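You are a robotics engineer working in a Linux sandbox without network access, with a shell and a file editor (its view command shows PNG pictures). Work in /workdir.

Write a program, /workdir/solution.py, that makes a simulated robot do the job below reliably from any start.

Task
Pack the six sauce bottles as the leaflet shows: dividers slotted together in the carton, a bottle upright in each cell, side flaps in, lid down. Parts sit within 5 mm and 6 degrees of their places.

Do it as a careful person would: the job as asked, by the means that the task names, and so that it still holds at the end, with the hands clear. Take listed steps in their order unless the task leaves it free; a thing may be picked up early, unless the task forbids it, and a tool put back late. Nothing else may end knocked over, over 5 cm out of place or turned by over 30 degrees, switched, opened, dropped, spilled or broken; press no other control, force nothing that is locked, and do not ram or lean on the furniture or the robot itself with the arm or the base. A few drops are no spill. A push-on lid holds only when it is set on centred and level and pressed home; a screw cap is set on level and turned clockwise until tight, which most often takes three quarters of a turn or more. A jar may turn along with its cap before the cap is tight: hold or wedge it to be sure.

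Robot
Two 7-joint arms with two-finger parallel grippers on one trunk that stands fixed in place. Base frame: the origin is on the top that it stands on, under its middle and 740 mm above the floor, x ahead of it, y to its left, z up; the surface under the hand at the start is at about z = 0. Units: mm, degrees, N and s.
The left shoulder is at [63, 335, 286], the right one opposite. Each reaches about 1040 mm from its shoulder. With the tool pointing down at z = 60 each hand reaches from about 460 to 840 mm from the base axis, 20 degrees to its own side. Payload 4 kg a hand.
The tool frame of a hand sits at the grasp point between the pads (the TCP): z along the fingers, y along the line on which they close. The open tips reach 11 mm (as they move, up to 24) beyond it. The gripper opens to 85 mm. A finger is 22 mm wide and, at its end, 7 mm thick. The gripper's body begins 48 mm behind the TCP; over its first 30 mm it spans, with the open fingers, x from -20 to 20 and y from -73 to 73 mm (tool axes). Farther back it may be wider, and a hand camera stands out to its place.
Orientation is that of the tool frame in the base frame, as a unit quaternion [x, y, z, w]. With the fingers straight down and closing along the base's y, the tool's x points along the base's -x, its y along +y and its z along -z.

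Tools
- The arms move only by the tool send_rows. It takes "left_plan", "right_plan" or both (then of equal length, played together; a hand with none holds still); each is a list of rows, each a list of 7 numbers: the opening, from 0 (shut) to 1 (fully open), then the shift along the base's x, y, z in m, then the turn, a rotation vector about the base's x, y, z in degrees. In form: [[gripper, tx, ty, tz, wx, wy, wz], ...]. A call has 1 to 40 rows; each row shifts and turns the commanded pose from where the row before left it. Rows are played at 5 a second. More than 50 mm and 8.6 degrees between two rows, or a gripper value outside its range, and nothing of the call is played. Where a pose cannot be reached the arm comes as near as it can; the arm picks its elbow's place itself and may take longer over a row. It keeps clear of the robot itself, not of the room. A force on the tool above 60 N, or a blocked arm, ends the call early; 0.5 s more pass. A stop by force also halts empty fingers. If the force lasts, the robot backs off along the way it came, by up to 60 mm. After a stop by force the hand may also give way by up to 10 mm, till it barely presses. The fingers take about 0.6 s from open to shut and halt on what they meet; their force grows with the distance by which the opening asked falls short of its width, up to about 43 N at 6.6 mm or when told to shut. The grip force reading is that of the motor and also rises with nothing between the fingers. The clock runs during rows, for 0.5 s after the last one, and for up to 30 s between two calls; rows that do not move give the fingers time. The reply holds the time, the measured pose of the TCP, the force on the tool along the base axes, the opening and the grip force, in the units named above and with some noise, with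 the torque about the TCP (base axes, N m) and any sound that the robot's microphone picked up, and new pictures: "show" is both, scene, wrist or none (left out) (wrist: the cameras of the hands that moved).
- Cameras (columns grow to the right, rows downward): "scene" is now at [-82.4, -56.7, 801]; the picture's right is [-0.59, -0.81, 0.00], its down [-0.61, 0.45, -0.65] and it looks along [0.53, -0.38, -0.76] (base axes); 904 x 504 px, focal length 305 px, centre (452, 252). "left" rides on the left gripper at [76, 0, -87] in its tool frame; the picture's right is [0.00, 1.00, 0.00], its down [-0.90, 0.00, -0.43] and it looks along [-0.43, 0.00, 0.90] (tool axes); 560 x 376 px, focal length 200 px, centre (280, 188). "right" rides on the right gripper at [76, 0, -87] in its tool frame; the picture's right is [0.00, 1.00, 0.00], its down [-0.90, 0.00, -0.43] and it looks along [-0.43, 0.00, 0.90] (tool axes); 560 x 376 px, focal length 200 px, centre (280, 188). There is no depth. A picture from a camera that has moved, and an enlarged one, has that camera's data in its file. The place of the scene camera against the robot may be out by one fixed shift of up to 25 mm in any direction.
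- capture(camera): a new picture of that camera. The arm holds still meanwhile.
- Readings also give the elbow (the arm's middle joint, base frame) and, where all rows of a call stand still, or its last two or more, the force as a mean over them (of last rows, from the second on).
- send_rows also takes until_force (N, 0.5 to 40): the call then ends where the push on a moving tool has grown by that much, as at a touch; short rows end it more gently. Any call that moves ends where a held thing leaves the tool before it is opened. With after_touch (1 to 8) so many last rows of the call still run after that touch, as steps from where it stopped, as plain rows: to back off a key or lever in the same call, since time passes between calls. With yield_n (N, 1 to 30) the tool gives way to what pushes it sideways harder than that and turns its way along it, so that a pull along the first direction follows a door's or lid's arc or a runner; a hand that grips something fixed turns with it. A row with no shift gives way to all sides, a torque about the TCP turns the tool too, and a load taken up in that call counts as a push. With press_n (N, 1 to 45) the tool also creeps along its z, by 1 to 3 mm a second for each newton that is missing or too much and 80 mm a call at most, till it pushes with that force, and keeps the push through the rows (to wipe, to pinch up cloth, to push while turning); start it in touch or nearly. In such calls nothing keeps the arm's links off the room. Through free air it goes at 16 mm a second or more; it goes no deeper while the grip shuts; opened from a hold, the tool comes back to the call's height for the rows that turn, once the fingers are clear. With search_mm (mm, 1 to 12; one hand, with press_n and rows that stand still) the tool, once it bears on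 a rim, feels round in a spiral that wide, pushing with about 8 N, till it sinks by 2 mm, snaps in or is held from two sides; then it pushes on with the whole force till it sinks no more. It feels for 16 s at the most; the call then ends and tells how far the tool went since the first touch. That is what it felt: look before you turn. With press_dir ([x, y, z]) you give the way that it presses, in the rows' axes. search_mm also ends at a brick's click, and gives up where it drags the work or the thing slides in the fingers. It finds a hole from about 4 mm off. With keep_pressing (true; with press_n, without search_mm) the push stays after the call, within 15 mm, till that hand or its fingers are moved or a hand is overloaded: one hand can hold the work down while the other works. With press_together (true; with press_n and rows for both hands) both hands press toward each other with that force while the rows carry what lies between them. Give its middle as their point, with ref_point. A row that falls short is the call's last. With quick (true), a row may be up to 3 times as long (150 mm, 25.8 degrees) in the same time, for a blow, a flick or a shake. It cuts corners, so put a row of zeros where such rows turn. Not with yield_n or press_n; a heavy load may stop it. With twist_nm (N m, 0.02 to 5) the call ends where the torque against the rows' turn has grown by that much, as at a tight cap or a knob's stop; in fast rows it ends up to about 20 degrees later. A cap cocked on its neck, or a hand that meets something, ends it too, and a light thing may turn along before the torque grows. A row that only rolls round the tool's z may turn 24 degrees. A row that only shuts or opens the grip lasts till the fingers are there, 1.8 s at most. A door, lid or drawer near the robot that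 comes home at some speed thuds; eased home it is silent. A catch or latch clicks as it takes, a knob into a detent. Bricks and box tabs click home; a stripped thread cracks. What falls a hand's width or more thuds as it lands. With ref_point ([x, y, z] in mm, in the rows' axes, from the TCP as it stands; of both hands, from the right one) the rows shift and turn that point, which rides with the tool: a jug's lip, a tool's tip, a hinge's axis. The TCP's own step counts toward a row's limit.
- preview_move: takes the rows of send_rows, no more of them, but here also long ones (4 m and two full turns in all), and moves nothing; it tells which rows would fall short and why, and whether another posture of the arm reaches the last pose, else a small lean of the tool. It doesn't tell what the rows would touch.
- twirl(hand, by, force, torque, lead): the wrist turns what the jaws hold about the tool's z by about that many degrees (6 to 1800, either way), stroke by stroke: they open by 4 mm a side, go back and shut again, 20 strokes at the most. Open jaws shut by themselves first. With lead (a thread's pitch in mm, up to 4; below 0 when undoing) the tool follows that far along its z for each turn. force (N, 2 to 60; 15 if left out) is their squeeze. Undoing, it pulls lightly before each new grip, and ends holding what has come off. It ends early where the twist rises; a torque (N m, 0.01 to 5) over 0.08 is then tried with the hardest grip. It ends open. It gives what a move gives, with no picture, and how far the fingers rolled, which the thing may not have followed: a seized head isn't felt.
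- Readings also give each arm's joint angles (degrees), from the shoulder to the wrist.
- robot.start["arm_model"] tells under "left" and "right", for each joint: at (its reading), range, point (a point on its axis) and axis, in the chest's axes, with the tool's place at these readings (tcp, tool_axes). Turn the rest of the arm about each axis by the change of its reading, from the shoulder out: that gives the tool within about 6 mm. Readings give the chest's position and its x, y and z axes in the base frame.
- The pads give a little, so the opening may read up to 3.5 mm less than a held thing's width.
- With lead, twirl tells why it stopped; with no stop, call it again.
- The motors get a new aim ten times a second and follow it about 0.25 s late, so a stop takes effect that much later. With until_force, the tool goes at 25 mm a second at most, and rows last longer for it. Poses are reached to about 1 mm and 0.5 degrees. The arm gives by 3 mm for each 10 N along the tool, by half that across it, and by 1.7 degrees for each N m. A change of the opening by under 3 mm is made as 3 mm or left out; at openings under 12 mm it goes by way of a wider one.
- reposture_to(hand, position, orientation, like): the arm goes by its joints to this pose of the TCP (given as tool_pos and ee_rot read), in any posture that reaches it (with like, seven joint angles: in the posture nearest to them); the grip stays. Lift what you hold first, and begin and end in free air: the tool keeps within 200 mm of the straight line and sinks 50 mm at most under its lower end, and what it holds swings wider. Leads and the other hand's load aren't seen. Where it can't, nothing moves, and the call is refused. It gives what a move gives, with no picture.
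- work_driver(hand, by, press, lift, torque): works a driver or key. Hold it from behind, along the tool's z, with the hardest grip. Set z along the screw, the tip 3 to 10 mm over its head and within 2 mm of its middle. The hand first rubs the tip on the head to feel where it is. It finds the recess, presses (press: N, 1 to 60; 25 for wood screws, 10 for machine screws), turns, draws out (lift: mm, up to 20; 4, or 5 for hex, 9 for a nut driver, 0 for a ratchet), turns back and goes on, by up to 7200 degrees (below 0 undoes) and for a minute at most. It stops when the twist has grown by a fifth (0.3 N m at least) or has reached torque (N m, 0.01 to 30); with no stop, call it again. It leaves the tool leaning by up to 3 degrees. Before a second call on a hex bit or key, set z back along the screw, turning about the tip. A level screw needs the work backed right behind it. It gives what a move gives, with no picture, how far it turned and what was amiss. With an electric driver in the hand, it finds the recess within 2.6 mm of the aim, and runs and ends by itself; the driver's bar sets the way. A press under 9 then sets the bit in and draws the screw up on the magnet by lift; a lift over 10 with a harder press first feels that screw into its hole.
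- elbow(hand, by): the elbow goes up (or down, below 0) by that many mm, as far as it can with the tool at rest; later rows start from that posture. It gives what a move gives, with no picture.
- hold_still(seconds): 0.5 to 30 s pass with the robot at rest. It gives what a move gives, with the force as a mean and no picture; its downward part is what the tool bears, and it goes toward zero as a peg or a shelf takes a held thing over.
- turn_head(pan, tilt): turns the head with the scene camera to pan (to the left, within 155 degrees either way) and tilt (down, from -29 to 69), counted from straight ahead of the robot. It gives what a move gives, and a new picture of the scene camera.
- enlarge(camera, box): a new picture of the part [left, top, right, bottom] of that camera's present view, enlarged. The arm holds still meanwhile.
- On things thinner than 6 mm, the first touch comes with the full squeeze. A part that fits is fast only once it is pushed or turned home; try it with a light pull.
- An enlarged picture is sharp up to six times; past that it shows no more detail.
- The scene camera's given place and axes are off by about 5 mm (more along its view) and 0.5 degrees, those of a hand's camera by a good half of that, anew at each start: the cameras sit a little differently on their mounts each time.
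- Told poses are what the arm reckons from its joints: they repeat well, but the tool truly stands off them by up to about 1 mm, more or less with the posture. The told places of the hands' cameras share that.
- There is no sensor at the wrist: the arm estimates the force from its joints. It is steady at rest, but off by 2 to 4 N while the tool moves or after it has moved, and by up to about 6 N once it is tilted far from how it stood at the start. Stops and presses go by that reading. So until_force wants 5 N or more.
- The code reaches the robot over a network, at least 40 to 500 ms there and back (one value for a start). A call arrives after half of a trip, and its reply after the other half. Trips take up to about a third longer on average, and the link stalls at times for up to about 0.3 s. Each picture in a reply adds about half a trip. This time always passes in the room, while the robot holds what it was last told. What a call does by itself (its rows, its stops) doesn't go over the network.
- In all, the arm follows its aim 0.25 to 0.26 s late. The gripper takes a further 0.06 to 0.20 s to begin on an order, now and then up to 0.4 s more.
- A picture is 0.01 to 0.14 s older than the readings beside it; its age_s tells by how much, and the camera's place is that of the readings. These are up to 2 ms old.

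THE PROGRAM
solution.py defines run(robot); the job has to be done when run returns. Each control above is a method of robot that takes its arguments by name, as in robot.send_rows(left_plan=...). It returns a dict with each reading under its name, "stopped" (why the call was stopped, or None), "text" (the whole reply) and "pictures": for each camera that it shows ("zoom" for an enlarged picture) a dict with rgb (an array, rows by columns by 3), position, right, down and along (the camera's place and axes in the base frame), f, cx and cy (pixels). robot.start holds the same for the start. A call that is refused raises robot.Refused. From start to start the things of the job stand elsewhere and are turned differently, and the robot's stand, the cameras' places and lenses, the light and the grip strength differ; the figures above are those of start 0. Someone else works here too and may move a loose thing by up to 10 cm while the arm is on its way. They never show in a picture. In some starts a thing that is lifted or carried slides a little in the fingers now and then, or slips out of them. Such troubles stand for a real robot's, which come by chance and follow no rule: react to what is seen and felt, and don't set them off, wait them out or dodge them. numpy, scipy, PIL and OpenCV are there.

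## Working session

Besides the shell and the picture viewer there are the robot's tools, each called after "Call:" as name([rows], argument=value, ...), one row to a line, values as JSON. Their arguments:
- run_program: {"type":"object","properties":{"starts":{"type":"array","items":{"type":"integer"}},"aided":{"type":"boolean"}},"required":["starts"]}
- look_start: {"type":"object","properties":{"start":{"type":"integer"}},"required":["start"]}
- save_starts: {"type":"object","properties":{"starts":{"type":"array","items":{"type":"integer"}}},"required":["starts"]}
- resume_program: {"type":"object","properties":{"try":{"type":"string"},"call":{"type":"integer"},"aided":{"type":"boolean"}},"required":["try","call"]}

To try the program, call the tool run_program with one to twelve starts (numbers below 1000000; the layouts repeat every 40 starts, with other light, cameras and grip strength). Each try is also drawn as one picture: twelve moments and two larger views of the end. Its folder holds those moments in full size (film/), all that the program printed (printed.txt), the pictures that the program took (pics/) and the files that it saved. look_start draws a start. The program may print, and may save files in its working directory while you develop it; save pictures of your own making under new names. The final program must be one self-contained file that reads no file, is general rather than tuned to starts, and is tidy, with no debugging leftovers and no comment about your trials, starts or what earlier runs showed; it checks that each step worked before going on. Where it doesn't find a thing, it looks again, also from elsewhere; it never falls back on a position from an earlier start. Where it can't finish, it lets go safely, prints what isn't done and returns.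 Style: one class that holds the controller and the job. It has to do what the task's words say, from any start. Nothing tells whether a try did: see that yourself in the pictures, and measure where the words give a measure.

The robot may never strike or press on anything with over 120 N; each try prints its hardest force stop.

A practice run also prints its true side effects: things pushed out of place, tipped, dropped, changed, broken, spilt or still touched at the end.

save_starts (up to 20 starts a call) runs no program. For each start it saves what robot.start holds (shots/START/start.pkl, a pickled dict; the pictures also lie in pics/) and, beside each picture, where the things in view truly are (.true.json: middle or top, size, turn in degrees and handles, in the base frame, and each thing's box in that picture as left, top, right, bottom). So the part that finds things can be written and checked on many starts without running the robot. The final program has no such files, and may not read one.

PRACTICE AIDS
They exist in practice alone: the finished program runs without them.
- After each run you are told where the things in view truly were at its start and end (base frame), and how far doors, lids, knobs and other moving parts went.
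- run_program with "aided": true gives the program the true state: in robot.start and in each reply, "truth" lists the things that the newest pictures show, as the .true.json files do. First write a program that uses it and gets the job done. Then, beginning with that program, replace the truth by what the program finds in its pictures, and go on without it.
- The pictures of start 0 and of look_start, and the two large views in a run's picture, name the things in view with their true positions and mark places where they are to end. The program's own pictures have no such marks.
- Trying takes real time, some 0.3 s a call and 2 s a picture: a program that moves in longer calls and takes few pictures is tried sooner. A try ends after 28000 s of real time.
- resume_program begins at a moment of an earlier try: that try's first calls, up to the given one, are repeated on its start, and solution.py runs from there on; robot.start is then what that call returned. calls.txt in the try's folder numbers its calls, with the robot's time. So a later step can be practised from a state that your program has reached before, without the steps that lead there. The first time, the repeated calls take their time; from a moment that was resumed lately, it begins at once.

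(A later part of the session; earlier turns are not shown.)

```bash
        elbow = np.arccos(np.clip(bend, -1, 1))
        lean = (np.arctan2(np.hypot(wrist[..., 0], wrist[..., 1]), wrist[..., 2])
                - np.arctan2(FOREARM * np.sin(elbow), UPPER_ARM + FOREARM * np.cos(elbow)))
        forearm = Rotation.from_euler("ZY", np.stack([azimuth, lean + elbow], -1)).as_matrix()
        local = np.swapaxes(forearm, -1, -2) @ poses[..., :3, :3]
        roll = np.arctan2(-local[..., 1, 2], local[..., 0, 2])
        pitch = np.arccos(np.clip(local[..., 2, 2], -1, 1))
        spin = np.arctan2(local[..., 2, 1], local[..., 2, 0])
        return np.degrees(np.stack([azimuth, lean, elbow, roll, pitch, spin], -1))

    def slack(self, poses):
        """The least angle that a joint has to spare along the poses."""
        joints = self.posture(np.array(poses))
        joints[:, -1] = np.unwrap(joints[:, -1], period=360)
        return np.minimum(joints - JOINT_LOW, JOINT_HIGH - joints).min()

    def room(self, poses, width, cloud):
        """The least gap between the hand and the cloud along the poses; the finger tips may come nearer."""
        low, high = self.hand_spans(width)
        least = 30.0
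        for pose in poses:
            local = (cloud - pose[:3, 3]) @ pose[:3, :3]
            local = local[(np.abs(local[:, :2]) < (126, 100)).all(1) & (local[:, 2] < 54)]
            gaps = np.maximum(low.T[:, None] - local.T[..., None], local.T[..., None] - high.T[:, None]).max(0)
            gaps[:, :2] += 5
            least = gaps.min(initial=least)
        return least

    def merit(self, poses, width, cloud):
        """Rates a path by its room and slack: about 8 where both are ample, below 0 where the hand would touch."""
        slack = self.slack(poses)
        if slack < 0:
            return slack - 100
        room = self.room(poses, width, cloud)
        spin = abs(self.posture(poses[0])[-1])
        return min(slack * 3, room, 8) + min(slack, room, 30) / 30 - spin / 200 - max(spin - 165, 0) / 10

    def best(self, feet, grasp, width, cloud, aside=(0, 0)):
        """The merit and number of the foot pose from which a part is best raised, or onto which it is lowered."""
        steps = [self.frame(), self.frame(z=28)] + [self.frame(*aside, z) for z in (35, 60, 85, 110, 140, 235)]
        merits = [self.merit([step @ foot @ grasp for step in steps], width, cloud) for foot in feet]
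        return max(merits), int(np.argmax(merits))

    def aside(self, spot):
        """The sideways step that takes the way down to a spot out from under the lid."""
        edge = self.lid_frame(self.carton, self.carton[3]) @ self.frame(z=116)
        along = np.clip((spot - edge[:2, 3]) @ edge[:2, 0], -88, 88)
        away = spot - self.apply(edge, [along, 0, 0])[:2]
        gaps = [np.linalg.norm(spot - other) - 54 for other in self.bottles if other is not spot]
        return away / np.linalg.norm(away) * np.clip(min([95 - np.linalg.norm(away), *gaps]), 0, 50)

    def plan_divider_seat(self, index, grasp, cloud):
        seats = [self.frame(*DIVIDERS[index].seat) @ self.frame(rz=flip) for flip in (0, 180)]
        merit, choice = self.best(self.standing(self.carton) @ seats, grasp, 13, cloud)
        return SimpleNamespace(merit=merit, seat=seats[choice])

    def plan_divider(self, index):
        cloud = self.obstacles()
        stand = self.divider_stand(self.rest, index)
        aside = self.aside(stand[:2, 3])
        turns = [self.frame(), self.frame(rz=180)]
        plans = []
        for tilt, offset in itertools.product(range(-32, 33, 8), DIVIDERS[index].grips):
            grasp = self.pivoted(self.frame(offset, 0, 84.5) @ DOWN, tilt)
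            pick, choice = self.best(stand @ turns, grasp, 20, cloud, aside)
            place = self.plan_divider_seat(index, grasp, cloud).merit
            plans.append(SimpleNamespace(rank=pick + place - abs(tilt) / 8 - abs(offset) / 12,
                                         merit=min(pick, place), turn=turns[choice], grasp=grasp, aside=aside))
        return max(plans, key=lambda plan: plan.rank)

    def plan_cell(self, grasp, cloud):
        plans = []
        for cell in self.free_cells():
            seats = [self.frame(*cell, 3, heading) for heading in range(0, 360, 15)]
            merit, choice = self.best(self.standing(self.carton) @ seats, grasp, 34, cloud)
            plans.append(SimpleNamespace(merit=merit, seat=seats[choice], cell=cell))
            if merit > 5:
                break
        return max(plans, key=lambda plan: plan.merit)

    def plan_bottle(self, spot):
        cloud = self.obstacles(without=spot)
        aside = self.aside(spot)
        turns = [self.frame(rz=heading) for heading in range(0, 360, 15)]
        plans = []
        for tilt in (0, -10, -20, -28, 10, 20, 28, -36, 36):
            grasp = self.pivoted(self.frame(z=109) @ DOWN, tilt)
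            merit, choice = self.best(self.frame(*spot) @ turns, grasp, 46, cloud, aside)
            if merit > -5:
                merit = min(merit, self.plan_cell(grasp, cloud).merit)
            plans.append(SimpleNamespace(merit=merit - abs(tilt) / 20, turn=turns[choice], grasp=grasp,
                                         aside=aside, spot=spot))
            if merit > 5:
                break
        return max(plans, key=lambda plan: plan.merit)

    def roomier_shift(self):
        """A small shift of the carton that frees the parts which stand too near its lid or flaps, if any do."""
        home = self.carton
        corners = [self.apply(self.standing(self.rest), [x, y, 0])[:2] for x in (-30, 0, 30) for y in (-45, 45)]
        spots = np.array([*self.bottles, *corners])
        rated = []
        for shift in [np.zeros(2)] + [36 * self.frame(rz=heading)[:2, 0] for heading in range(0, 360, 30)]:
            self.carton = home + [*shift, 0, 0, 0, 0]
            outside = np.abs((spots - self.carton[:2]) @ self.standing(home)[:2, :2]) - (88.5, 59.5)
            if not rated or np.linalg.norm(outside.clip(0), axis=1).min() > 40:
                plans = [self.plan_divider(2), *map(self.plan_bottle, self.bottles)]
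                rated.append((sum(np.clip(plan.merit, -30, 4) for plan in plans) - shift.any(), shift))
                if len(rated) == 1 and min(plan.merit for plan in plans) > 2:
                    break
        self.carton = home
        return max(rated, key=lambda item: item[0])[1]

    # ------------------------------------------------------------------ moving

    def tool(self):
        pose = self.frame(*self.reading["right_tool_pos"])
        pose[:3, :3] = Rotation.from_quat(self.reading["right_ee_rot"]).as_matrix()
        return pose

    def width(self):
        return self.reading["right_width"]

    def hanging(self):
        return self.load.grasp[2, 3] if self.load else TIP

    def play(self, *poses, start=None, opening=None, speed=220, rest=0, **options):
        """Takes the tool through the poses in straight lines and tells whether it got there."""
        if opening is not None:
            self.opening = opening
        rows = []
        for here, there in itertools.pairwise([self.tool() if start is None else start, *poses]):
            shift = there[:3, 3] - here[:3, 3]
            turn = Rotation.from_matrix(there[:3, :3] @ here[:3, :3].T).as_rotvec(degrees=True)
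            count = int(max(np.linalg.norm(shift) * 5 / speed, np.linalg.norm(turn) / 8.5)) + 1
            rows += [[self.opening / JAWS, *(shift / count / 1000).tolist(), *(turn / count).tolist()]] * count
        rows += [[self.opening / JAWS] + [0.0] * 6] * rest
        for first in range(0, len(rows), 40):
            self.reading = self.robot.send_rows(right_plan=rows[first:first + 40], **options)
            if self.load and self.width() < self.load.width / 2:
                self.load = None
                raise RuntimeError("a part slipped out of the fingers")
            if self.reading["stopped"] or "out of reach" in self.reading["text"]:
                return False
        return True

    def move(self, *poses, **options):
        if not self.play(*poses, **options):
            raise RuntimeError(self.reading["stopped"] or "a pose is out of the arm's reach")

    def feel(self, *poses, beyond=0, force=8, speed=25):
        """Goes slowly through the poses until a touch. Gives the height that is left above the last."""
        self.play(*poses[:-1], self.above(poses[-1], -beyond), speed=speed, until_force=force)
        return self.tool()[2, 3] - poses[-1][2, 3]

    def reposture(self, pose):
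        """Goes to the pose by the joints, which also brings a wandered elbow back."""
        try:
            self.reading = self.robot.reposture_to(
                hand="right", position=pose[:3, 3].tolist(),
                orientation=Rotation.from_matrix(pose[:3, :3]).as_quat().tolist(),
                like=np.insert(self.posture(pose), 2, 0).clip(-170, 170).tolist())
        except self.robot.Refused:
            return False
        return not self.reading["stopped"]

    def sweep(self, goal):
        """Goes to the goal along an arc round the shoulder, turning the tool the way that its last joint allows."""
        ends = np.array([self.tool(), goal])
        joints = self.posture(ends)
        joints[0, -1] += 360 * round((self.reading["right_joint angles"][-1] - joints[0, -1]) / 360)
        wrists = ends[:, :3, 3] - WRIST * ends[:, :3, 2] - self.shoulder
        polar = np.c_[np.radians(joints[:, 0]), np.hypot(*wrists.T[:2]), wrists[:, 2]]
        yaw = np.diff(joints[:, 0] + joints[:, -1])[0]
        tilt = Rotation.from_matrix((ends[0].T @ self.frame(rz=-yaw) @ ends[1])[:3, :3]).as_rotvec()
        length = np.linalg.norm(np.diff(polar, axis=0) * [polar[:, 1].max(), 1, 1])
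        path = []
        for share in np.linspace(0, 1, int(max(length / 40, abs(yaw) / 8)) + 2)[1:]:
            azimuth, out, height = polar[0] + share * (polar[1] - polar[0])
            pose = self.frame(rz=share * yaw) @ ends[0]
            pose[:3, :3] = pose[:3, :3] @ Rotation.from_rotvec(share * tilt).as_matrix()
            pose[:3, 3] = self.shoulder + [out * np.cos(azimuth), out * np.sin(azimuth), height] + WRIST * pose[:3, 2]
            path.append(pose)
        return self.play(*path)

    def raised(self, pose):
        """The pose lifted till the hand and its load clear the lid, or as far as the arm can lift it."""
        for rise in np.arange(CRUISE + max(self.hanging(), 55) - pose[2, 3], 0, -5):
            if self.slack([self.above(pose, rise)]) > 0:
                return self.above(pose, rise)
        return pose

    def rise(self):
        self.play(self.raised(self.tool()), rest=2)

    def travel(self, goal, opening=None):
        """Rises and crosses over to the pose raised above the goal."""
        goal = self.raised(goal)
        if self.raised(self.tool())[2, 3] > self.tool()[2, 3] + 5:
            self.rise()
        ways = (self.sweep, self.reposture) if self.load else (self.reposture, self.sweep)
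        if not any(way(goal) for way in ways):
            raise RuntimeError("the arm finds no way to its next place")
        self.move(goal, opening=opening, rest=2)

    def station(self, azimuth, turn=0, out=380):
        return self.frame(*self.shoulder[:2], 500, azimuth) @ self.frame(out, rz=turn) @ DOWN

    def park_left(self):
        lift = np.clip(350 - self.reading["left_tool_pos"][2], 0, 400)
        self.robot.send_rows(left_plan=[[1.0, 0.0, 0.0, float(lift) / 10000, 0.0, 0.0, 0.0]] * 10)
        pose = self.frame(*self.left_shoulder[:2], 500, 55) @ self.frame(380) @ DOWN
        self.reading = self.robot.reposture_to(
            hand="left", position=pose[:3, 3].tolist(),
            orientation=Rotation.from_matrix(pose[:3, :3]).as_quat().tolist(),
            like=np.insert(self.posture(self.station(-55)), 2, 0).tolist())

    # ------------------------------------------------------------------ handling parts

    def take(self, foot, plan, boxes, width):
        """Grips a part that is right below the hand, checks the grip and lifts the part clear of its place."""
        pick = foot @ plan.grasp
        way = [self.frame(*plan.aside, 35) @ pick, self.above(pick, 28)]
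        self.move(*way, speed=60)
        try:
            if self.feel(pick) > 4:
                raise RuntimeError("the fingers met something above a part")
            self.move(opening=0, rest=4)
            if not 0.6 * width < self.width() < width + 2:
                self.move(opening=width + 18, rest=3)
                raise RuntimeError("the fingers missed a part")
            grasp = np.linalg.inv(foot) @ self.tool()
            grasp = self.frame(grasp[0, 3], 0, grasp[2, 3]) @ DOWN @ self.frame(ry=np.degrees(np.arcsin(grasp[0, 2])))
            self.load = SimpleNamespace(grasp=grasp, boxes=boxes, width=width, way=way, pick=self.tool(),
                                        gripped=(self.look(), self.tool(), grasp))
        finally:
            self.move(*way[::-1], speed=60)

    def release(self, opening):
        self.load = None
        self.play(opening=opening, rest=4)

    def put_back(self):
        """Sets the held part down where it was taken."""
        load = self.load
        self.travel(load.way[0])
        self.move(self.above(load.way[0], 40))
        self.move(*load.way, speed=60)
        self.feel(load.pick, beyond=2)
        self.release(load.width + 14)
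        self.move(*load.way[::-1], speed=60)

    def at_seat(self, seat, height=0, *nudge):
        """The tool's pose that holds the load this high above a seat in the carton."""
        return self.standing(self.carton) @ seat @ self.frame(z=height) @ self.frame(*nudge) @ self.load.grasp

    def hover(self, plan):
        """Brings the load over its seat, looking at the carton on the way. Gives the last view."""
        if plan.merit < -5:
            self.put_back()
            raise RuntimeError("the hand has no room to set the part in")
        self.travel(self.at_seat(plan.seat))
        self.see_carton()
        self.move(self.at_seat(plan.seat, 160), rest=2)
        return self.see_carton()

    def lower(self, seat, nudges):
        """Feels the load down to its seat. Where it catches, lifts it a little and tries it nudged aside."""
        height = self.feel(self.at_seat(seat), beyond=4)
        for nudge in nudges:
            if height > SEATED:
                self.move(self.above(self.tool(), 4), self.at_seat(seat, height + 5, *nudge), speed=25)
                height = self.feel(self.at_seat(seat, 0, *nudge), beyond=4, force=10)
        return height <= SEATED

    # ------------------------------------------------------------------ the job

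    def pick_divider(self):
        index = self.seated
        plan = self.plan_divider(index)
        if plan.merit < -8:
            raise RuntimeError("the hand has no room at the next divider")
        over = self.divider_stand(self.rest, index) @ plan.turn @ plan.grasp
        views = []
        for side in (-120, 120):
            if self.raised(over @ self.frame(y=side))[2, 3] > CRUISE + TIP:
                self.travel(over @ self.frame(y=side), opening=20)
                views.append(self.look())
        self.travel(self.frame(*plan.aside) @ over, opening=20)
        self.see_rest(views + [self.look()])
        self.move(self.frame(*plan.aside, 75) @ self.divider_stand(self.rest, index) @ plan.turn @ plan.grasp, rest=2)
        self.see_rest(views + [self.look()])
        self.take(self.divider_stand(self.rest, index) @ plan.turn, plan, self.divider_boxes(np.eye(4), index), 3)

    def enter_divider(self, seat):
        """Dips the divider askew into the carton's mouth and turns it straight, so that its ends miss the rim.

        A divider that has swung in the fingers shoves the carton along as it turns; the grasp is corrected by that.
        """
        skew = (0, 0, 0, 36 if self.seated else 30)
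        self.move(self.at_seat(seat, 150, *skew), self.at_seat(seat, 135, *skew), speed=60)
        if self.feel(self.at_seat(seat, 102, *skew), self.at_seat(seat, 96)) > 4:
            return False
        before = self.standing(self.carton) @ seat
        self.see_carton()
        shoved = (np.linalg.inv(before) @ self.standing(self.carton) @ seat)[0, 3]
        self.load.grasp = self.pivoted(self.load.grasp, -np.degrees(shoved / 72))
        self.move(self.at_seat(seat, 96), speed=25)
        return True

    def pack_divider(self):
        if not self.load:
            self.pick_divider()
        nudges = [(1, 0), (-1, 0), (0, 0), (2, 1), (-2, -1), (0, 0), (1, -2), (-1, 2), (0, 0)]
        for _ in range(3):
            plan = self.plan_divider_seat(self.seated, self.load.grasp, self.obstacles())
            self.hover(plan)
            if self.enter_divider(plan.seat) and self.lower(plan.seat, nudges):
                break
        else:
            self.put_back()
            raise RuntimeError("a divider does not go down to the carton's floor")
        if not self.seated and (shift := self.roomier_shift()).any():
            self.play(self.above(self.tool(), 2), self.frame(*shift, 2) @ self.tool(), speed=30)
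            self.carton[:2] += (self.tool() - self.at_seat(plan.seat))[:2, 3]
        self.release(14)
        self.seated += 1
        self.rest[3] = 0
        self.rise()

    def pick_bottle(self):
        plans = []
        for spot in sorted(self.bottles, key=lambda spot: np.linalg.norm(spot - self.shoulder[:2])):
            plans.append(self.plan_bottle(spot))
            if plans[-1].merit > 1:
                break
        if not plans:
            raise RuntimeError("a bottle is nowhere to be seen")
        plan = max(plans, key=lambda plan: plan.merit)
        if plan.merit < -5:
            raise RuntimeError("the hand cannot get at a bottle")
        self.travel(self.frame(*plan.spot + plan.aside) @ plan.turn @ plan.grasp, opening=46)
        spot = self.see_cap(plan.spot, 15)
        self.move(self.frame(*spot + plan.aside, 50) @ plan.turn @ plan.grasp, rest=2)
        spot = self.see_cap(spot, 15)
        self.bottles = [other for other in self.bottles if other is not plan.spot]
        self.take(self.frame(*spot) @ plan.turn, plan, self.bottle_boxes(np.eye(4)), 26.4)

    def pack_bottle(self):
        if not self.load:
            self.pick_bottle()
        for attempt in range(4):
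            plan = self.plan_cell(self.load.grasp, self.obstacles())
            planned = self.load.grasp
            self.load.grasp = self.see_slip(self.hover(plan))
            if abs(self.load.grasp[0, 2] - planned[0, 2]) < 0.05:
                self.move(self.at_seat(plan.seat, 135), speed=60)
                if self.lower(plan.seat, [(5, 0), (-5, 0)] if attempt > 1 else []):
                    break
        else:
            self.put_back()
            raise RuntimeError("a bottle does not go down into its cell")
        self.release(34)
        self.rise()
        self.see_cap((self.standing(self.carton) @ plan.seat)[:2, 3], 14)
        self.filled.append(plan.cell)

    def fold_flap(self, side):
        """Sweeps a side flap inward with the shut fingers and holds it flat while the crease sets."""
        self.see_hinges(self.circle_carton())
        self.see_carton()
        hinge = self.apply(self.standing(self.carton), [side * 70, 0, 0]) - self.shoulder
        radial = np.degrees(np.arctan2(hinge[1], hinge[0])) - self.carton[2]
        cloud = self.obstacles()
        plans = []
        for lean, heading in itertools.product((0, 8, 16, 24, 32), range(0, 360, 90)):
            attitude = self.frame(rz=radial, ry=lean) @ self.frame(rz=heading - radial) @ DOWN
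            corner = np.abs(attitude[2, :2]) @ (11, 7)
            path = [self.frame(side * x, -10, z + corner) @ attitude @ self.frame(z=-TIP)
                    for x, z in ((142, 175), (142, 127), (125, 127), (102, 137), (85, 137), (68, 131), (62, 114))]
            merit = self.merit(self.standing(self.carton) @ path, 0, cloud[cloud[:, 2] > 158])
            plans.append((merit - lean / 8 - heading % 180 / 90, path))
        path = max(plans, key=lambda plan: plan[0])[1]
        self.travel(self.standing(self.carton) @ path[0], opening=0)
        self.see_carton()
        path = self.standing(self.carton) @ path
        self.move(path[0])
        self.move(*path[1:-1], speed=50)
        if self.feel(path[-1], force=10) > 6:
            raise RuntimeError("a side flap does not fold flat")
        self.reading = self.robot.hold_still(seconds=8)
        self.move(self.above(self.tool(), 20), speed=20)
        self.carton[4 + (side > 0)] = 36
        self.see_hinges(self.circle_carton())

    def lid_poses(self, heading, swing, lean, offset):
        """The tool's poses by the lid's angle: pinching its edge, and pushing on its back with the open fingers."""
        def pinching(angle):
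            return (self.lid_frame(self.carton, angle) @ self.frame(offset, 0, 104, ry=swing)
                    @ self.frame(rz=heading) @ DOWN)

        def pushing(angle):
            attitude = self.frame(rz=self.carton[2], rx=-lean * (1 - angle / 60)) @ self.frame(ry=swing)
            touch = self.apply(self.lid_frame(self.carton, angle), [offset, 1.5, 100])
            return self.frame(*touch) @ attitude @ self.frame(-11 * np.sign(swing), -20, 21, heading) @ DOWN

        return pinching, pushing

    def close_lid(self):
        """Eases the lid over the sprung-back flaps by its edge, then presses it flat while the crease sets."""
        cloud = self.obstacles()
        cloud = cloud[np.linalg.norm(cloud[:, :2] - self.carton[:2], axis=1) > 140]

        def astride(pinching):
            return self.frame(*(pinching(self.carton[3]) - pinching(90))[:3, 3]) @ pinching(90)

        def rate(choice):
            pinching, pushing = self.lid_poses(*choice)
            path = [self.above(astride(pinching), 60), astride(pinching), pinching(90), pinching(66),
                    pushing(55), pushing(30), pushing(0)]
            return self.merit(path, 40, cloud) - np.abs(choice[1:]) @ (0.1, 0.05, 0.03)

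        choices = itertools.product((0, 180), (0, -15, 15, -30, 30), (0, 20), (0, -45, 45))
        pinching, pushing = self.lid_poses(*max(choices, key=rate))
        self.travel(astride(pinching), opening=50)
        self.see_carton()
        if self.carton[3] > 55:
            self.move(astride(pinching), pinching(90), speed=50)
            self.move(opening=0, rest=5)
            thickness = self.width()
            if not 1.5 < thickness < 6:
                self.release(50)
                raise RuntimeError("the fingers missed the lid")
            angle, deadline = 90, self.reading["t"] + 300
            while angle > 66 and self.reading["t"] < deadline:
                step = int(self.width() < thickness + 1.5)  # wait while the flaps' resistance pries the fingers open
                self.play(pinching(angle - step), start=pinching(angle), rest=1 if step else 10)
                angle -= step
            self.play(self.frame(*self.lid_frame(self.carton, angle)[:3, 1] * -5) @ pinching(angle), opening=14, rest=2)
            self.play(pushing(55), opening=40, speed=50)
        self.move(*[pushing(angle) for angle in range(55, 0, -10)], opening=40, speed=50)
        self.feel(pushing(-4), force=10, speed=10)
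        self.reading = self.robot.hold_still(seconds=20)
        flat = (self.tool() - pushing(0))[2, 3] < 6
        self.move(*[pushing(angle) for angle in (10, 20, 30, 40)], speed=12)
        self.carton[3:] = 27, 3, 3
        if not flat:
            raise RuntimeError("the lid does not go flat")
        self.see_hinges(self.circle_carton())

    def achieve(self, done, step, *arguments):
        """Repeats a step until it has worked; after each setback the hand rises and looks at everything anew."""
        for self.setbacks in range(5):
            try:
                if self.setbacks:
                    self.survey()
                if not done():
                    step(*arguments)
                if done():
                    return True
            except (RuntimeError, self.robot.Refused) as trouble:
                print(f"Setback: {trouble}")
        return False

    def withdraw(self):
        try:
            if self.load:
                self.put_back()
            self.travel(self.station(-20))
        except (RuntimeError, self.robot.Refused) as trouble:
            print(f"The hand could not withdraw: {trouble}")

    def run(self):
        steps = [("parking the left arm", lambda: self.reading["left_tool_pos"][1] > self.left_shoulder[1] + 250,
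                  self.park_left),
                 ("finding the parts", lambda: self.rest is not None, self.survey)]
        steps += [(f"divider {count}", lambda count=count: self.seated >= count, self.pack_divider)
                  for count in range(1, len(DIVIDERS) + 1)]
        steps += [(f"bottle {count}", lambda count=count: len(self.filled) >= count, self.pack_bottle)
                  for count in range(1, len(CELLS) + 1)]
        steps += [("first side flap", lambda: self.carton[4] < 70, self.fold_flap, -1),
                  ("second side flap", lambda: self.carton[5] < 70, self.fold_flap, 1),
                  ("lid", lambda: self.carton[3] < 35, self.close_lid)]
        while steps and self.achieve(*steps[0][1:]):
            steps.pop(0)
        self.withdraw()
        if steps:
            print("Not done: " + ", ".join(step[0] for step in steps))
        else:
            print(f"Packed. The lid was pressed flat; its crease has sprung back by {self.carton[3]:.0f} degrees.")


def run(robot):
    BottlePacker(robot).run()
E
cat > dev/aid2.py <<'E'


import pickle, time, traceback
np.set_printoptions(precision=1,suppress=True,linewidth=200)
class Spy:
    def __init__(s,robot,o): s.r=robot; s.o=o; s.start=robot.start; s.Refused=robot.Refused; s.n=0
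    def __getattr__(s,name):
        def call(**k):
            try: r=getattr(s.r,name)(**k)
            except s.Refused as e: s.n+=1; s.o.log.append((name,k,{})); s.o.note('!! REFUSED',name,str(e)[:150],k.get('position'),np.round(k.get('like',0))); raise
            s.n+=1; s.o.seen(name,k,r); return r
        return call
class Logged(BottlePacker):
    """Runs the unaided controller; the truth, where given, is only written to the log."""
    def __init__(s,robot):
        s.T={}; s.log=[]; s.pics=[]; s.t0=time.time(); s.lines=[]; s.states={}
        BottlePacker.__init__(s,Spy(robot,s)); s.seen('start',{},robot.start)
    def seen(s,name,k,r):
        new={}
        for t in r.get('truth',[]): new.setdefault(t['name'],[]).append(t)
        s.T.update(new)
        s.log.append((name,k,{a:b for a,b in r.items() if a not in('pictures','arm_model')}))
        if name=='capture':
            p=dict(list(r['pictures'].values())[0]); p['rgb']=cv2.imencode('.png',p['rgb'])[1]
            s.pics.append(dict(kind='/'.join(f.name for f in traceback.extract_stack()[-5:-3]),pic=p,T=dict(s.T),call=s.robot.n,state=s.state(),reading={a:b for a,b in s.reading.items() if a.startswith('right')}))
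        if r.get('stopped') and 'until_force' not in k or r.get('heard') or 'out of reach' in r.get('text',''):
            s.note('!!',name,(r.get('stopped') or '')[:70],r.get('heard'),'REACH' if 'out of reach' in r['text'] else '',r.get('right_tool_pos'),r.get('right_joint angles'))
    def state(s):
        d={k:getattr(s,k) for k in 'opening mount carton rest bottles seated filled setbacks'.split()}
        d['load']=s.load and SimpleNamespace(**{k:v for k,v in vars(s.load).items() if k!='gripped'})
        return pickle.loads(pickle.dumps(d))
    def note(s,*a): s.lines.append(' '.join(map(str,(s.robot.n,'p%d'%(len(s.pics)-1),s.reading['t'],*a))))
    def cerr(s):
        try:
            t=s.T['bottle carton'][0]; e=s.carton-[*t['centre'][:2],t['yaw']]+[0] if 0 else s.carton-[*t['centre'][:2],t['yaw'],*[s.T['bottle carton '+k][0]['now'] for k in('lid','first side flap','second side flap')]]
            e[2]=(e[2]+90)%180-90; return e
        except KeyError: return np.zeros(6)
    def part(s):
        p=s.tool()[:3,3]-[0,0,50]; c=[t for k in('long divider','short divider','sauce bottle') for t in s.T.get(k,[])]
        return min(c,key=lambda t:np.linalg.norm(t['centre']-p)) if c else None
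    def herr(s):
        t=s.part()
        if not t or not s.load: return ''
        f=s.tool()@np.linalg.inv(s.load.grasp); return 'inhand',s.apply(np.linalg.inv(f),t['centre'])-[0,0,52 if s.load.width>9 else 42],'tilt',t['tilt']
    def search(s,*a):
        t=time.process_time(); r=super().search(*a); s.note('search',r[0],'%.2f'%r[1],'cpu %.0f'%(time.process_time()-t)); return r
    def survey(s):
        try: super().survey()
        finally: s.note('SURVEY cerr',s.cerr(),'mount',s.mount,'rest',s.rest,[(t['centre'][:2],t['yaw']+90) for t in s.T.get('divider rest',[])],'bottles',np.round(s.bottles).tolist(),s.filled)
    def confirm(s,q,*a): s.q=q; (q<a[0]+.05) and s.note('low support',a[1],'%.2f'%q); super().confirm(q,*a)
    def see_carton(s):
        old=s.carton; v=super().see_carton(); e=s.cerr()
        if np.abs(e[:3]).max()>1.6 or np.abs(e[3:]).max()>12 or np.abs(old-s.carton)[:3].max()>3: s.note('see_carton change',s.carton-old,'err',e,'%.2f'%s.q)
        return v
    def see_hinges(s,v): super().see_hinges(v); s.note('hinges',s.carton,'err',s.cerr())
    def take(s,foot,plan,*a):
        s.note('TAKE',foot[:2,3],'merit %.1f'%plan.merit,'tilt %.0f'%np.degrees(np.arcsin(plan.grasp[0,2])),'aside',plan.aside); super().take(foot,plan,*a)
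    def see_slip(s,v):
        g=super().see_slip(v)
        if g is not s.load.grasp: s.note('SLIP seen %.0f'%np.degrees(np.arcsin(g[0,2])-np.arcsin(s.load.grasp[0,2])),'%.0f'%(g-s.load.grasp)[2,3],*s.herr())
        return g
    def hover(s,plan): v=super().hover(plan); s.note('hover %.1f'%plan.merit,*s.herr()); return v
    def feel(s,*a,**k):
        h=super().feel(*a,**k)
        if h>3: s.note('feel %.1f'%h,(s.tool()-a[-1])[:2,3]@a[-1][:2,:2],*s.herr())
        return h
    def put_back(s): s.note('PUT BACK'); super().put_back()
    def roomier_shift(s): t=time.process_time(); r=super().roomier_shift(); r.any() and s.note('shift',r,'cpu %.0f'%(time.process_time()-t)); return r
    def achieve(s,done,step,*a):
        def logged(*a):
            try: step(*a)
            except RuntimeError as e: s.note('TROUBLE',e); raise
        return super().achieve(done,logged,*a)
def run(robot):
    a=Logged(robot)
    try: a.run()
    finally: a.note('END rt %.0f cpu %.0f'%(time.time()-a.t0,time.process_time())); pickle.dump((a.pics,a.log),open('data.pkl','wb')); open('log.txt','w').write('\n'.join(a.lines)+'\n')
E
cat > dev/plantest2.py <<'E'
import sys,pickle,time,numpy as np
sys.path[:0]=['/workdir/dev']
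from p2 import *
from layouts import things
class R: Refused=Exception
def make(n):
    r=R(); r.start=pickle.load(open(f'/workdir/shots/{n}/start.pkl','rb')); a=BottlePacker(r); T=things(n)
    c=T['bottle carton'][0]; a.carton=np.array([*c['centre'][:2],c['yaw'],112,118,118.])
    if 'bottle carton lid' in T:
        d=np.array(T['bottle carton lid'][0]['pivot'][:2])-a.carton[:2]
        if d@a.standing(a.carton)[:2,1]<0: a.carton[2]+=180
    a.bottles=[np.array(t['centre'][:2]) for t in T['sauce bottle']]
    if 'divider rest' in T: t=T['divider rest'][0]; a.rest=np.array([*t['centre'][:2],t['yaw']+90,0])
    return a
if __name__=='__main__':
  for n in map(int,sys.argv[1:]):
    a=make(n); t0=time.time(); print(n,end=' ')
    if a.rest is not None:
        for i in range(3):
            p=a.plan_divider(i); print('D%.0f'%p.merit,end=' ')
            if i==0: d=a.roomier_shift(); a.carton[:2]+=d; print('S' if d.any() else '',end='')
            a.seated+=1
    a.seated=3
    while a.bottles:
        plans=[]
        for spot in sorted(a.bottles,key=lambda spot:np.linalg.norm(spot-a.shoulder[:2])):
            plans.append(a.plan_bottle(spot))
            if plans[-1].merit>1: break
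        p=max(plans,key=lambda p:p.merit); a.bottles=[b for b in a.bottles if b is not p.spot]
        print('B%.0f(%.0f)'%(p.merit,np.degrees(np.arcsin(p.grasp[0,2]))),p.spot if p.merit<0 else '',end=''); a.filled.append(a.plan_cell(p.grasp,a.obstacles()).cell)
    print(' %.0fs'%(time.time()-t0),flush=True)
E
export OMP_NUM_THREADS=1; (timeout 560 python3 dev/plantest2.py $(seq 0 2 39) > /tmp/a 2>&1 & timeout 560 python3 dev/plantest2.py $(seq 1 2 39) > /tmp/b 2>&1; wait); cat /tmp/a /tmp/b | sort -n
```

```text
0 D6 D8 D7 B7(-28) B5(0) B8(0) B5(0) B3(-28) B2(-28)  11s
1 B6(0) B5(0) B8(0) B5(0) B3(-28)  5s
2 D6 D8 D7 B7(-28) B5(-10) B8(0) B5(0) B3(-28) B2(-28)  9s
3 D6 D8 D8 B6(-36) B4(-28) B8(-10) B5(0) B3(-28) B2(-28)  8s
4 D6 D8 D8 B7(-20) B5(0) B8(0) B5(0) B3(-28) B2(-28)  9s
5 D6 D8 D8 B6(0) B5(0) B5(0) B8(0) B2(-28) B2(36)  8s
6 D6 D8 D6 B6(-20) B5(0) B5(0) B8(0) B2(-28) B2(-28)  9s
7 D6 D8 D8 B8(-10) B5(0) B8(0) B5(0) B2(36) B2(-20)  9s
8 D6 D8 D8 B7(-28) B5(0) B8(0) B5(0) B3(-28) B2(-28)  8s
9 D6 D7 D7 B7(-20) B5(0) B5(0) B8(0) B2(28) B2(36)  8s
10 D3 SD5 D6 B4(-20) B5(-10) B7(-10) B5(0) B-2(10) [ 506. -289.]B-2(10) [ 542. -394.] 40s
11 D6 D8 D8 B7(-20) B8(0) B5(0) B5(0) B3(-28) B3(-28)  8s
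12 D6 D8 D8 B7(-28) B5(-10) B8(-10) B5(0) B3(-28) B2(-28)  8s
13 D6 D8 D8 B7(-28) B5(0) B8(0) B5(0) B3(-28) B2(-28)  10s
14 D6 D8 D8 B7(-20) B5(0) B5(0) B8(0) B3(-28) B2(36)  8s
15 D6 D8 D8 B7(-20) B5(-10) B8(0) B5(0) B3(-28) B2(36)  10s
16 D5 SD8 D5 B6(-28) B5(0) B5(0) B8(0) B2(36) B2(36)  21s
17 D3 D5 D6 B4(0) B4(-20) B4(-28) B5(28) B-2(0) [409. -42.]B-2(0) [ 499. -174.] 14s
18 D5 D8 D7 B6(0) B5(-10) B5(0) B8(0) B3(-28) B2(-28)  9s
19 D4 SD6 D4 B6(0) B5(0) B8(-10) B4(-20) B-1(-36) [ 80. 182.]B-1(10) [286. 168.] 46s
20 D1 D4 D5 B4(-20) B4(-28) B5(28) B1(0) B-2(0) [ 437. -284.]B-2(0) [286. -20.] 17s
21 B7(-20) B4(-20) B5(0) B7(0) B2(-28) B2(36)  5s
22 D6 SD8 D7 B6(0) B5(0) B8(0) B5(0) B2(36) B2(20)  25s
23 D6 D8 D8 B7(-20) B5(-10) B5(-10) B8(0) B2(-28) B2(-28)  9s
24 D6 D8 D8 B7(-20) B5(0) B8(0) B5(0) B3(-28) B2(-28)  9s
25 D6 SD8 D7 B6(-28) B4(-20) B8(0) B5(-10) B2(-28) B-1(10) [ 314. -106.] 31s
26 D5 SD8 D8 B5(0) B5(-10) B4(-20) B8(0) B3(-28) B2(36)  31s
27 D6 D8 D8 B7(-28) B5(0) B8(0) B5(0) B3(-28) B2(-28)  9s
28 D6 D8 D8 B7(-20) B5(0) B8(0) B5(0) B2(36) B2(-20)  9s
29 D6 D8 D7 B6(0) B5(0) B8(0) B5(0) B2(-28) B0(-36)  9s
30 D6 D8 D8 B7(-20) B5(0) B5(-10) B8(0) B2(-28) B-1(10) [ 539. -410.] 9s
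31 D6 SD8 D2 B5(-20) B5(0) B8(0) B5(-10) B2(-28) B-1(-20) [ 463. -301.] 22s
32 D6 D8 D8 B7(-28) B5(0) B5(0) B8(0) B3(-28) B2(-28)  8s
33 D6 D8 D8 B6(0) B5(0) B8(0) B5(0) B3(-28) B2(-28)  8s
34 D2 D8 D8 B6(0) B5(0) B5(0) B8(0) B2(-28) B2(36)  8s
35 D6 D7 D5 B7(-10) B5(0) B5(0) B8(0) B-2(10) [ 491. -556.]B-2(10) [530. -67.] 10s
36 D6 D8 D8 B7(-28) B5(0) B8(0) B5(0) B3(-28) B2(-28)  8s
37 B7(-20) B5(0) B8(0) B5(0) B2(-28) B2(20)  5s
38 D4 SD5 D4 B4(-28) B4(-20) B5(28) B3(0) B-2(0) [405. -82.]B-2(0) [348.  16.] 56s
39 D6 D8 D8 B7(-28) B5(0) B8(-10) B3(-20) B3(-28) B2(36)  11s
```

```bash
cd /workdir && cat dev/p2.py dev/aid2.py > solution.py && python3 -c "import solution"
```

```text
(no output)
```

Call:
run_program(starts=[8,26], aided=true)

```text
start 8: the program ran to its end; ended at 948 s after 397 calls; force stops 0; side effects: none; picture: runs/022_start8/film.png
truly, at the start (base frame, mm): bottle carton middle [341.0, -450.0, 57.0], turned 21.0 degrees; long divider middle [320.0, -784.0, 50.0], turned 160.0 degrees; short divider middle [336.0, -742.0, 50.0], turned 160.0 degrees; short divider middle [351.0, -699.0, 50.0], turned 160.0 degrees; sauce bottle middle [514.0, -502.0, 52.0], turned 80.0 degrees; sauce bottle middle [422.0, -269.0, 52.0], turned 84.0 degrees; sauce bottle middle [427.0, -193.0, 52.0], turned -129.0 degrees; sauce bottle middle [341.0, -184.0, 52.0], turned 0.0 degrees; sauce bottle middle [544.0, -331.0, 52.0], turned -72.0 degrees; sauce bottle middle [170.0, -327.0, 52.0], turned -166.0 degrees; bottle carton lid middle [312.0, -376.0, 169.0], turned to 112.0 degrees (shut 0.0, open 170.0); bottle carton first side flap middle [250.0, -486.0, 132.0], turned to 118.0 degrees (shut 0.0, open 170.0); bottle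 carton second side flap middle [431.0, -415.0, 132.0], turned to 118.0 degrees (shut 0.0, open 170.0); orange t-shirt middle [340.0, 86.0, 28.0], its own corners (two of the hem, then the upper outer ends) [[403.0, 68.0, 2.0], [374.0, 155.0, 2.0], [344.0, 182.0, 1.0], [384.0, 4.0, 1.0]], the middle of its top edge [240.0, 107.0, 2.0], 20% lying open; divider rest middle [336.0, -742.0, 12.0], turned 70.0 degrees; leaflet middle [65.0, -712.0, 133.0], turned 103.0 degrees
truly, at the end (base frame, mm): bottle carton middle [343.0, -454.0, 57.0], turned 21.0 degrees; short divider middle [316.0, -465.0, 45.0], turned 112.0 degrees; sauce bottle middle [387.0, -406.0, 55.0], turned 71.0 degrees; sauce bottle middle [353.0, -480.0, 55.0], turned 59.0 degrees; sauce bottle middle [409.0, -462.0, 55.0], turned -92.0 degrees; sauce bottle middle [299.0, -502.0, 55.0], turned -39.0 degrees; sauce bottle middle [279.0, -446.0, 55.0], turned 160.0 degrees; bottle carton lid middle [341.0, -448.0, 142.0], turned to 27.1 degrees (shut 0.0, open 170.0); bottle carton second side flap middle [404.0, -432.0, 113.0], turned to 2.5 degrees (shut 0.0, open 170.0); bottle carton first side flap middle [283.0, -477.0, 113.0], turned to 2.5 degrees (shut 0.0, open 170.0)
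truly, parts that move: bottle carton lid turns from 0 (shut) to 170 (open) degrees: 112 at the start, -0 to 112.3 on the way, 27.1 at the end; bottle carton first side flap turns from 0 (shut) to 170 (open) degrees: 118 at the start, 0.5 to 118 on the way, 2.5 at the end; bottle carton second side flap turns from 0 (shut) to 170 (open) degrees: 118 at the start, 0.5 to 118 on the way, 2.5 at the end
Setback: a part slipped out of the fingers
Packed. The lid was pressed flat; its crease has sprung back by 26 degrees.

start 26: the program ran to its end; ended at 885 s after 382 calls; force stops 0; side effects: none; picture: runs/022_start26/film.png
truly, at the start (base frame, mm): bottle carton middle [209.0, -50.0, 57.0], turned 99.0 degrees; long divider middle [227.0, -292.0, 50.0], turned 151.0 degrees; short divider middle [249.0, -253.0, 50.0], turned 151.0 degrees; short divider middle [270.0, -214.0, 50.0], turned 151.0 degrees; sauce bottle middle [224.0, 150.0, 52.0], turned -101.0 degrees; sauce bottle middle [180.0, 279.0, 52.0], turned -73.0 degrees; sauce bottle middle [93.0, 55.0, 52.0], turned 13.0 degrees; sauce bottle middle [304.0, 192.0, 52.0], turned 175.0 degrees; sauce bottle middle [75.0, -75.0, 52.0], turned 18.0 degrees; sauce bottle middle [-51.0, 125.0, 52.0], turned 27.0 degrees; bottle carton second side flap middle [194.0, 46.0, 132.0], turned to 118.0 degrees (shut 0.0, open 170.0); bottle carton first side flap middle [224.0, -146.0, 132.0], turned to 118.0 degrees (shut 0.0, open 170.0); bottle carton lid middle [130.0, -62.0, 169.0], turned to 112.0 degrees (shut 0.0, open 170.0); divider rest middle [249.0, -253.0, 12.0], turned 61.0 degrees
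truly, at the end (base frame, mm): bottle carton middle [257.0, -45.0, 57.0], turned 99.0 degrees; short divider middle [253.0, -18.0, 45.0], turned -172.0 degrees; sauce bottle middle [278.0, 16.0, 55.0], turned -47.0 degrees; sauce bottle middle [238.0, -105.0, 55.0], turned -86.0 degrees; sauce bottle middle [285.0, -40.0, 55.0], turned 6.0 degrees
truly, parts that move: bottle carton second side flap turns from 0 (shut) to 170 (open) degrees: 118 at the start, 0.5 to 118 on the way, 2.5 at the end; bottle carton first side flap turns from 0 (shut) to 170 (open) degrees: 118 at the start, -0 to 118 on the way, 2.5 at the end; bottle carton lid turns from 0 (shut) to 170 (open) degrees: 112 at the start, -0 to 112.5 on the way, 27.1 at the end
Packed. The lid was pressed flat; its crease has sprung back by 26 degrees.
```

```bash
cd /workdir && cut -c1-200 runs/022_start8/log.txt; echo; cut -c1-200 runs/022_start26/log.txt
```

```text
20 p5 46.7 search [ 346.9 -450.7   21.7  110.8  119.9  113.3] 0.65 cpu 8
29 p8 86.4 search [ 335.8 -740.6  160.1   -0.4] 0.92 cpu 19
29 p8 86.4 hinges [ 340.9 -449.6   21.3  111.7  117.1  118.2] err [-0.1  0.4  0.3 -0.3 -0.9  0.2]
29 p8 86.4 SURVEY cerr [-0.1  0.4  0.3 -0.3 -0.9  0.2] mount [-1.6  0.2 -6.4  0.3 -0.2 -0. ] rest [ 335.8 -740.6  160.1   -0.4] [([336.0, -742.0], 160.0)] bottles [[171.0, -326.0], [514.0, -501.0], [3
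40 p12 130.5 TAKE [ 320.5 -783.3] merit 6.2 tilt 0 aside [ 0. -0.]
51 p15 149.2 hover 6.2 inhand [ 0.7 -0.8 -3.2] tilt 0
56 p16 161.9 feel 3.8 [0.8 0.5] inhand [ 0.4 -0.9 -3.8] tilt 0
69 p20 184.4 TAKE [ 335.8 -740.5] merit 8.1 tilt 0 aside [ 0. -0.]
80 p23 201.8 hover 8.1 inhand [ 0.4  0.3 -2.4] tilt 3
98 p28 236.2 TAKE [ 351.7 -697.6] merit 8.1 tilt 0 aside [ 0. -0.]
109 p31 253.7 hover 8.1 inhand [-0.6  0.8 -0.3] tilt 0
114 p32 266.8 feel 4.2 [0.6 0.4] inhand [-1.   0.2 -4.1] tilt 0
121 p34 279.1 TAKE [ 170.  -326.8] merit 6.7 tilt -28 aside [-12.3  13.8]
132 p37 297.8 hover 8.2 inhand [-0.4  0.2  0.5] tilt 0
142 p40 318.6 TAKE [ 341.3 -183.5] merit 5.2 tilt 0 aside [-0.  0.]
153 p43 336.1 hover 5.2 inhand [-0.7  0.1 -0.8] tilt 0
163 p46 357.1 TAKE [ 422.5 -268.7] merit 8.3 tilt 0 aside [12.9 19.2]
174 p49 376.6 hover 8.3 inhand [-0.5  0.   0.2] tilt 1
184 p52 397.6 TAKE [ 427.6 -192.3] merit 5.0 tilt 0 aside [0. 0.]
195 p55 416.1 hover 5.0 inhand [-0.3 -0.1  0.2] tilt 0
205 p58 438.0 TAKE [ 543.7 -330.7] merit 2.6 tilt -28 aside [ 0. -0.]
211 p59 446.4 !! send_rows stopped in row 4 (right hand): the held thing left the tool; the comma None  [542.2, -325.9, 293.2] [16.4, 24.0, -2.0, 85.2, 29.7, 74.7, 77.7]
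211 p59 448.2 TROUBLE a part slipped out of the fingers
230 p65 476.7 search [ 342.6 -450.1   20.9  112.1  117.2  119.2] 0.96 cpu 9
239 p68 516.6 hinges [ 342.  -450.1   20.9  112.1  117.2  118.6] err [ 0.  -0.1 -0.1 -0.  -0.8  0.6]
239 p68 516.6 SURVEY cerr [ 0.  -0.1 -0.1 -0.  -0.8  0.6] mount [-2.   0.2 -6.9  0.4 -0.2 -0. ] rest [ 336.2 -739.9  159.4    0. ] [([336.0, -740.0], 160.0)] bottles [[514.0, -501.0], [543.0, -331.0]]
244 p70 530.3 TAKE [ 542.7 -331.8] merit 2.6 tilt -28 aside [ 0. -0.]
255 p73 549.1 hover 4.0 inhand [-1.   0.5 -0.7] tilt 0
265 p76 572.6 TAKE [ 513.6 -502.3] merit 2.5 tilt -28 aside [ 0. -0.]
276 p79 589.2 hover 3.9 inhand [-0.5 -0.5 -0.2] tilt 1
290 p83 625.9 hinges [ 341.9 -449.5   20.7  112.   117.2  118.6] err [-0.1  0.5 -0.3 -0.2 -0.8  0.6]
309 p88 684.6 hinges [ 341.9 -449.5   20.8  112.1   35.3  118.3] err [-0.1  0.5 -0.2 -0.1 -1.9  0.3]
318 p91 720.3 hinges [ 341.9 -449.6   20.8  112.2   34.5  118.5] err [-0.1  0.4 -0.2 -0.  -2.7  0.5]
337 p96 780.2 hinges [ 341.9 -449.5   20.8  112.1   35.5   35.1] err [-0.1  0.5 -0.2 -0.2 -1.8 -1.3]
383 p97 874.6 !! send_rows stopped in row 8 (right hand): the force on the tool changed by as muc thud  [364.0, -507.5, 138.9] [-23.5, 19.8, 9.6, 118.4, -5.6, 42.6, 57.5]
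383 p97 877.2 feel 7.9 [0.3 0.8]
395 p100 935.5 hinges [ 343.4 -454.    20.7   26.1    3.5    3. ] err [ 0.4  0.  -0.3 -1.   1.   0.5]
397 p100 947.8 END rt 1113 cpu 81

20 p5 34.8 search [208.7 -50.2  99.  111.8 117.1 115.9] 0.76 cpu 8
29 p8 71.4 search [ 249.7 -252.9  151.2   -0.3] 0.94 cpu 18
29 p8 71.4 hinges [209.8 -49.8  98.8 111.9 118.1 117.8] err [ 0.8  0.2 -0.2 -0.1  0.1 -0.2]
47 p14 122.0 search [210.  -49.7  98.8 112.  118.3 117.9] 0.92 cpu 21
56 p17 166.4 search [ 249.6 -253.1  151.2   -0.3] 0.93 cpu 39
56 p17 166.4 hinges [209.9 -49.8  98.7 112.  118.  118.1] err [ 0.9  0.2 -0.3  0.   0.   0.1]
56 p17 166.4 SURVEY cerr [ 0.9  0.2 -0.3  0.   0.   0.1] mount [0.9 0.7 2.9 0.1 0.1 0.1] rest [ 249.6 -253.1  151.2   -0.3] [([249.0, -253.0], 151.0)] bottles [[-48.0, 124.0], [226.0, 149.0], [304.0, 
67 p21 236.1 TAKE [ 227.5 -292.7] merit 4.6 tilt 16 aside [ 0. -0.]
78 p24 250.6 hover 4.6 inhand [0.6 0.4 0.1] tilt 0
83 p25 261.4 shift [36.  0.] cpu 21
97 p29 307.0 TAKE [ 249.4 -253.3] merit 7.7 tilt -8 aside [ 0. -0.]
108 p32 322.4 hover 7.9 inhand [-0.2  0.7  0.9] tilt 0
113 p33 332.1 feel 36.4 [-0.7 -0.1] inhand [-0.6  0.3  0.6] tilt 0
128 p37 352.7 TAKE [ 270.8 -213.7] merit 7.9 tilt 0 aside [ 0. -0.]
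139 p40 366.3 hover 8.1 inhand [ 1.1 -0.1 -3.3] tilt 4
151 p43 390.7 TAKE [ 74.9 -74.4] merit 7.4 tilt 0 aside [-20.9  -2.6]
162 p46 405.0 hover 7.6 inhand [ 0.4 -0.2 -0.1] tilt 0
172 p49 424.0 TAKE [94.1 56.2] merit 4.7 tilt -10 aside [-37.3  26.5]
183 p52 439.4 hover 5.2 inhand [-0.9  1.1  0.5] tilt 1
193 p55 459.3 TAKE [-50.1 124.8] merit 4.2 tilt -20 aside [-0.  0.]
202 p57 472.0 see_carton change [ 3.1 -1.4  1.5 -0.5 -0.4  0.4] err [ 0.7 -0.6  0.3  0.1 -0.5  0.4] 0.93
204 p58 473.7 hover 8.1 inhand [-1.4  0.5  0.3] tilt 1
214 p61 491.8 TAKE [225.7 149.8] merit 5.0 tilt 0 aside [0. 0.]
225 p64 505.1 hover 5.0 inhand [-0.7  0.8 -0.3] tilt 1
235 p67 530.2 TAKE [303.7 191.7] merit 2.7 tilt -28 aside [0. 0.]
246 p70 545.0 hover 4.6 inhand [ 0.2  0.5 -0.5] tilt 1
256 p73 566.5 TAKE [180.4 278.3] merit 2.5 tilt -28 aside [0. 0.]
267 p76 580.3 hover 3.9 inhand [-0.5  0.1  0. ] tilt 1
281 p80 612.0 hinges [253.2 -46.3  98.3 112.4 117.7 117.9] err [ 1.2 -0.3  0.3  0.1 -0.3 -0.1]
288 p82 625.0 !! send_rows  thud  [271.5, -106.2, 137.5] [44.6, 15.1, -2.1, 126.2, 0.9, 38.4, 51.2]
300 p85 664.6 hinges [253.3 -46.3  98.4 112.4  33.5 117.9] err [ 1.3 -0.3  0.4  0.  -2.5 -0.1]
309 p88 697.3 hinges [253.1 -46.3  98.3 112.4  33.4 118.3] err [ 1.1 -0.3  0.3  0.  -2.6  0.3]
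313 p90 706.8 see_carton change [ 0.7 -0.1  0.1  0.1 -0.   0.6] err [ 1.6 -0.3  0.4 -0.  -1.7  0.8] 0.93
328 p93 750.6 hinges [253.3 -46.4  98.3 112.4  33.3  34.1] err [ 1.3 -0.4  0.3 -0.1 -2.8 -2.6]
368 p94 816.3 !! send_rows stopped in row 8 (right hand): the force on the tool changed by as muc thud  [314.3, -37.4, 139.4] [46.1, 23.7, -3.6, 111.5, 2.0, 45.2, 47.7]
368 p94 818.5 feel 8.4 [-0.4  0.3]
380 p97 873.4 hinges [258.1 -45.   98.7  25.8   3.    3. ] err [ 1.1 -0.  -0.3 -1.3  0.5  0.5]
382 p97 884.6 END rt 1108 cpu 149
```

```bash
cd /workdir && sed -n 383,388p runs/022_start8/calls.txt | cut -c1-150; cat > solution.py <<'E'
def run(robot):
    def lid():
        r=robot.capture(camera='right'); print([(t['name'][14:],t['now']) for t in r['truth'] if 'now' in t])
    lid()
    for i in range(12): r=robot.hold_still(seconds=30)
    lid()
    robot.send_rows(right_plan=[[40/85,0,0,0.002,0,0,0]]*40)
    lid()
    r=robot.hold_still(seconds=30); lid(); print(r['t'])
E
```

```text
383 877.2 s send_rows
384 898.0 s hold_still
385 905.1 s send_rows
386 907.0 s send_rows
387 916.3 s reposture_to
388 917.8 s send_rows
```

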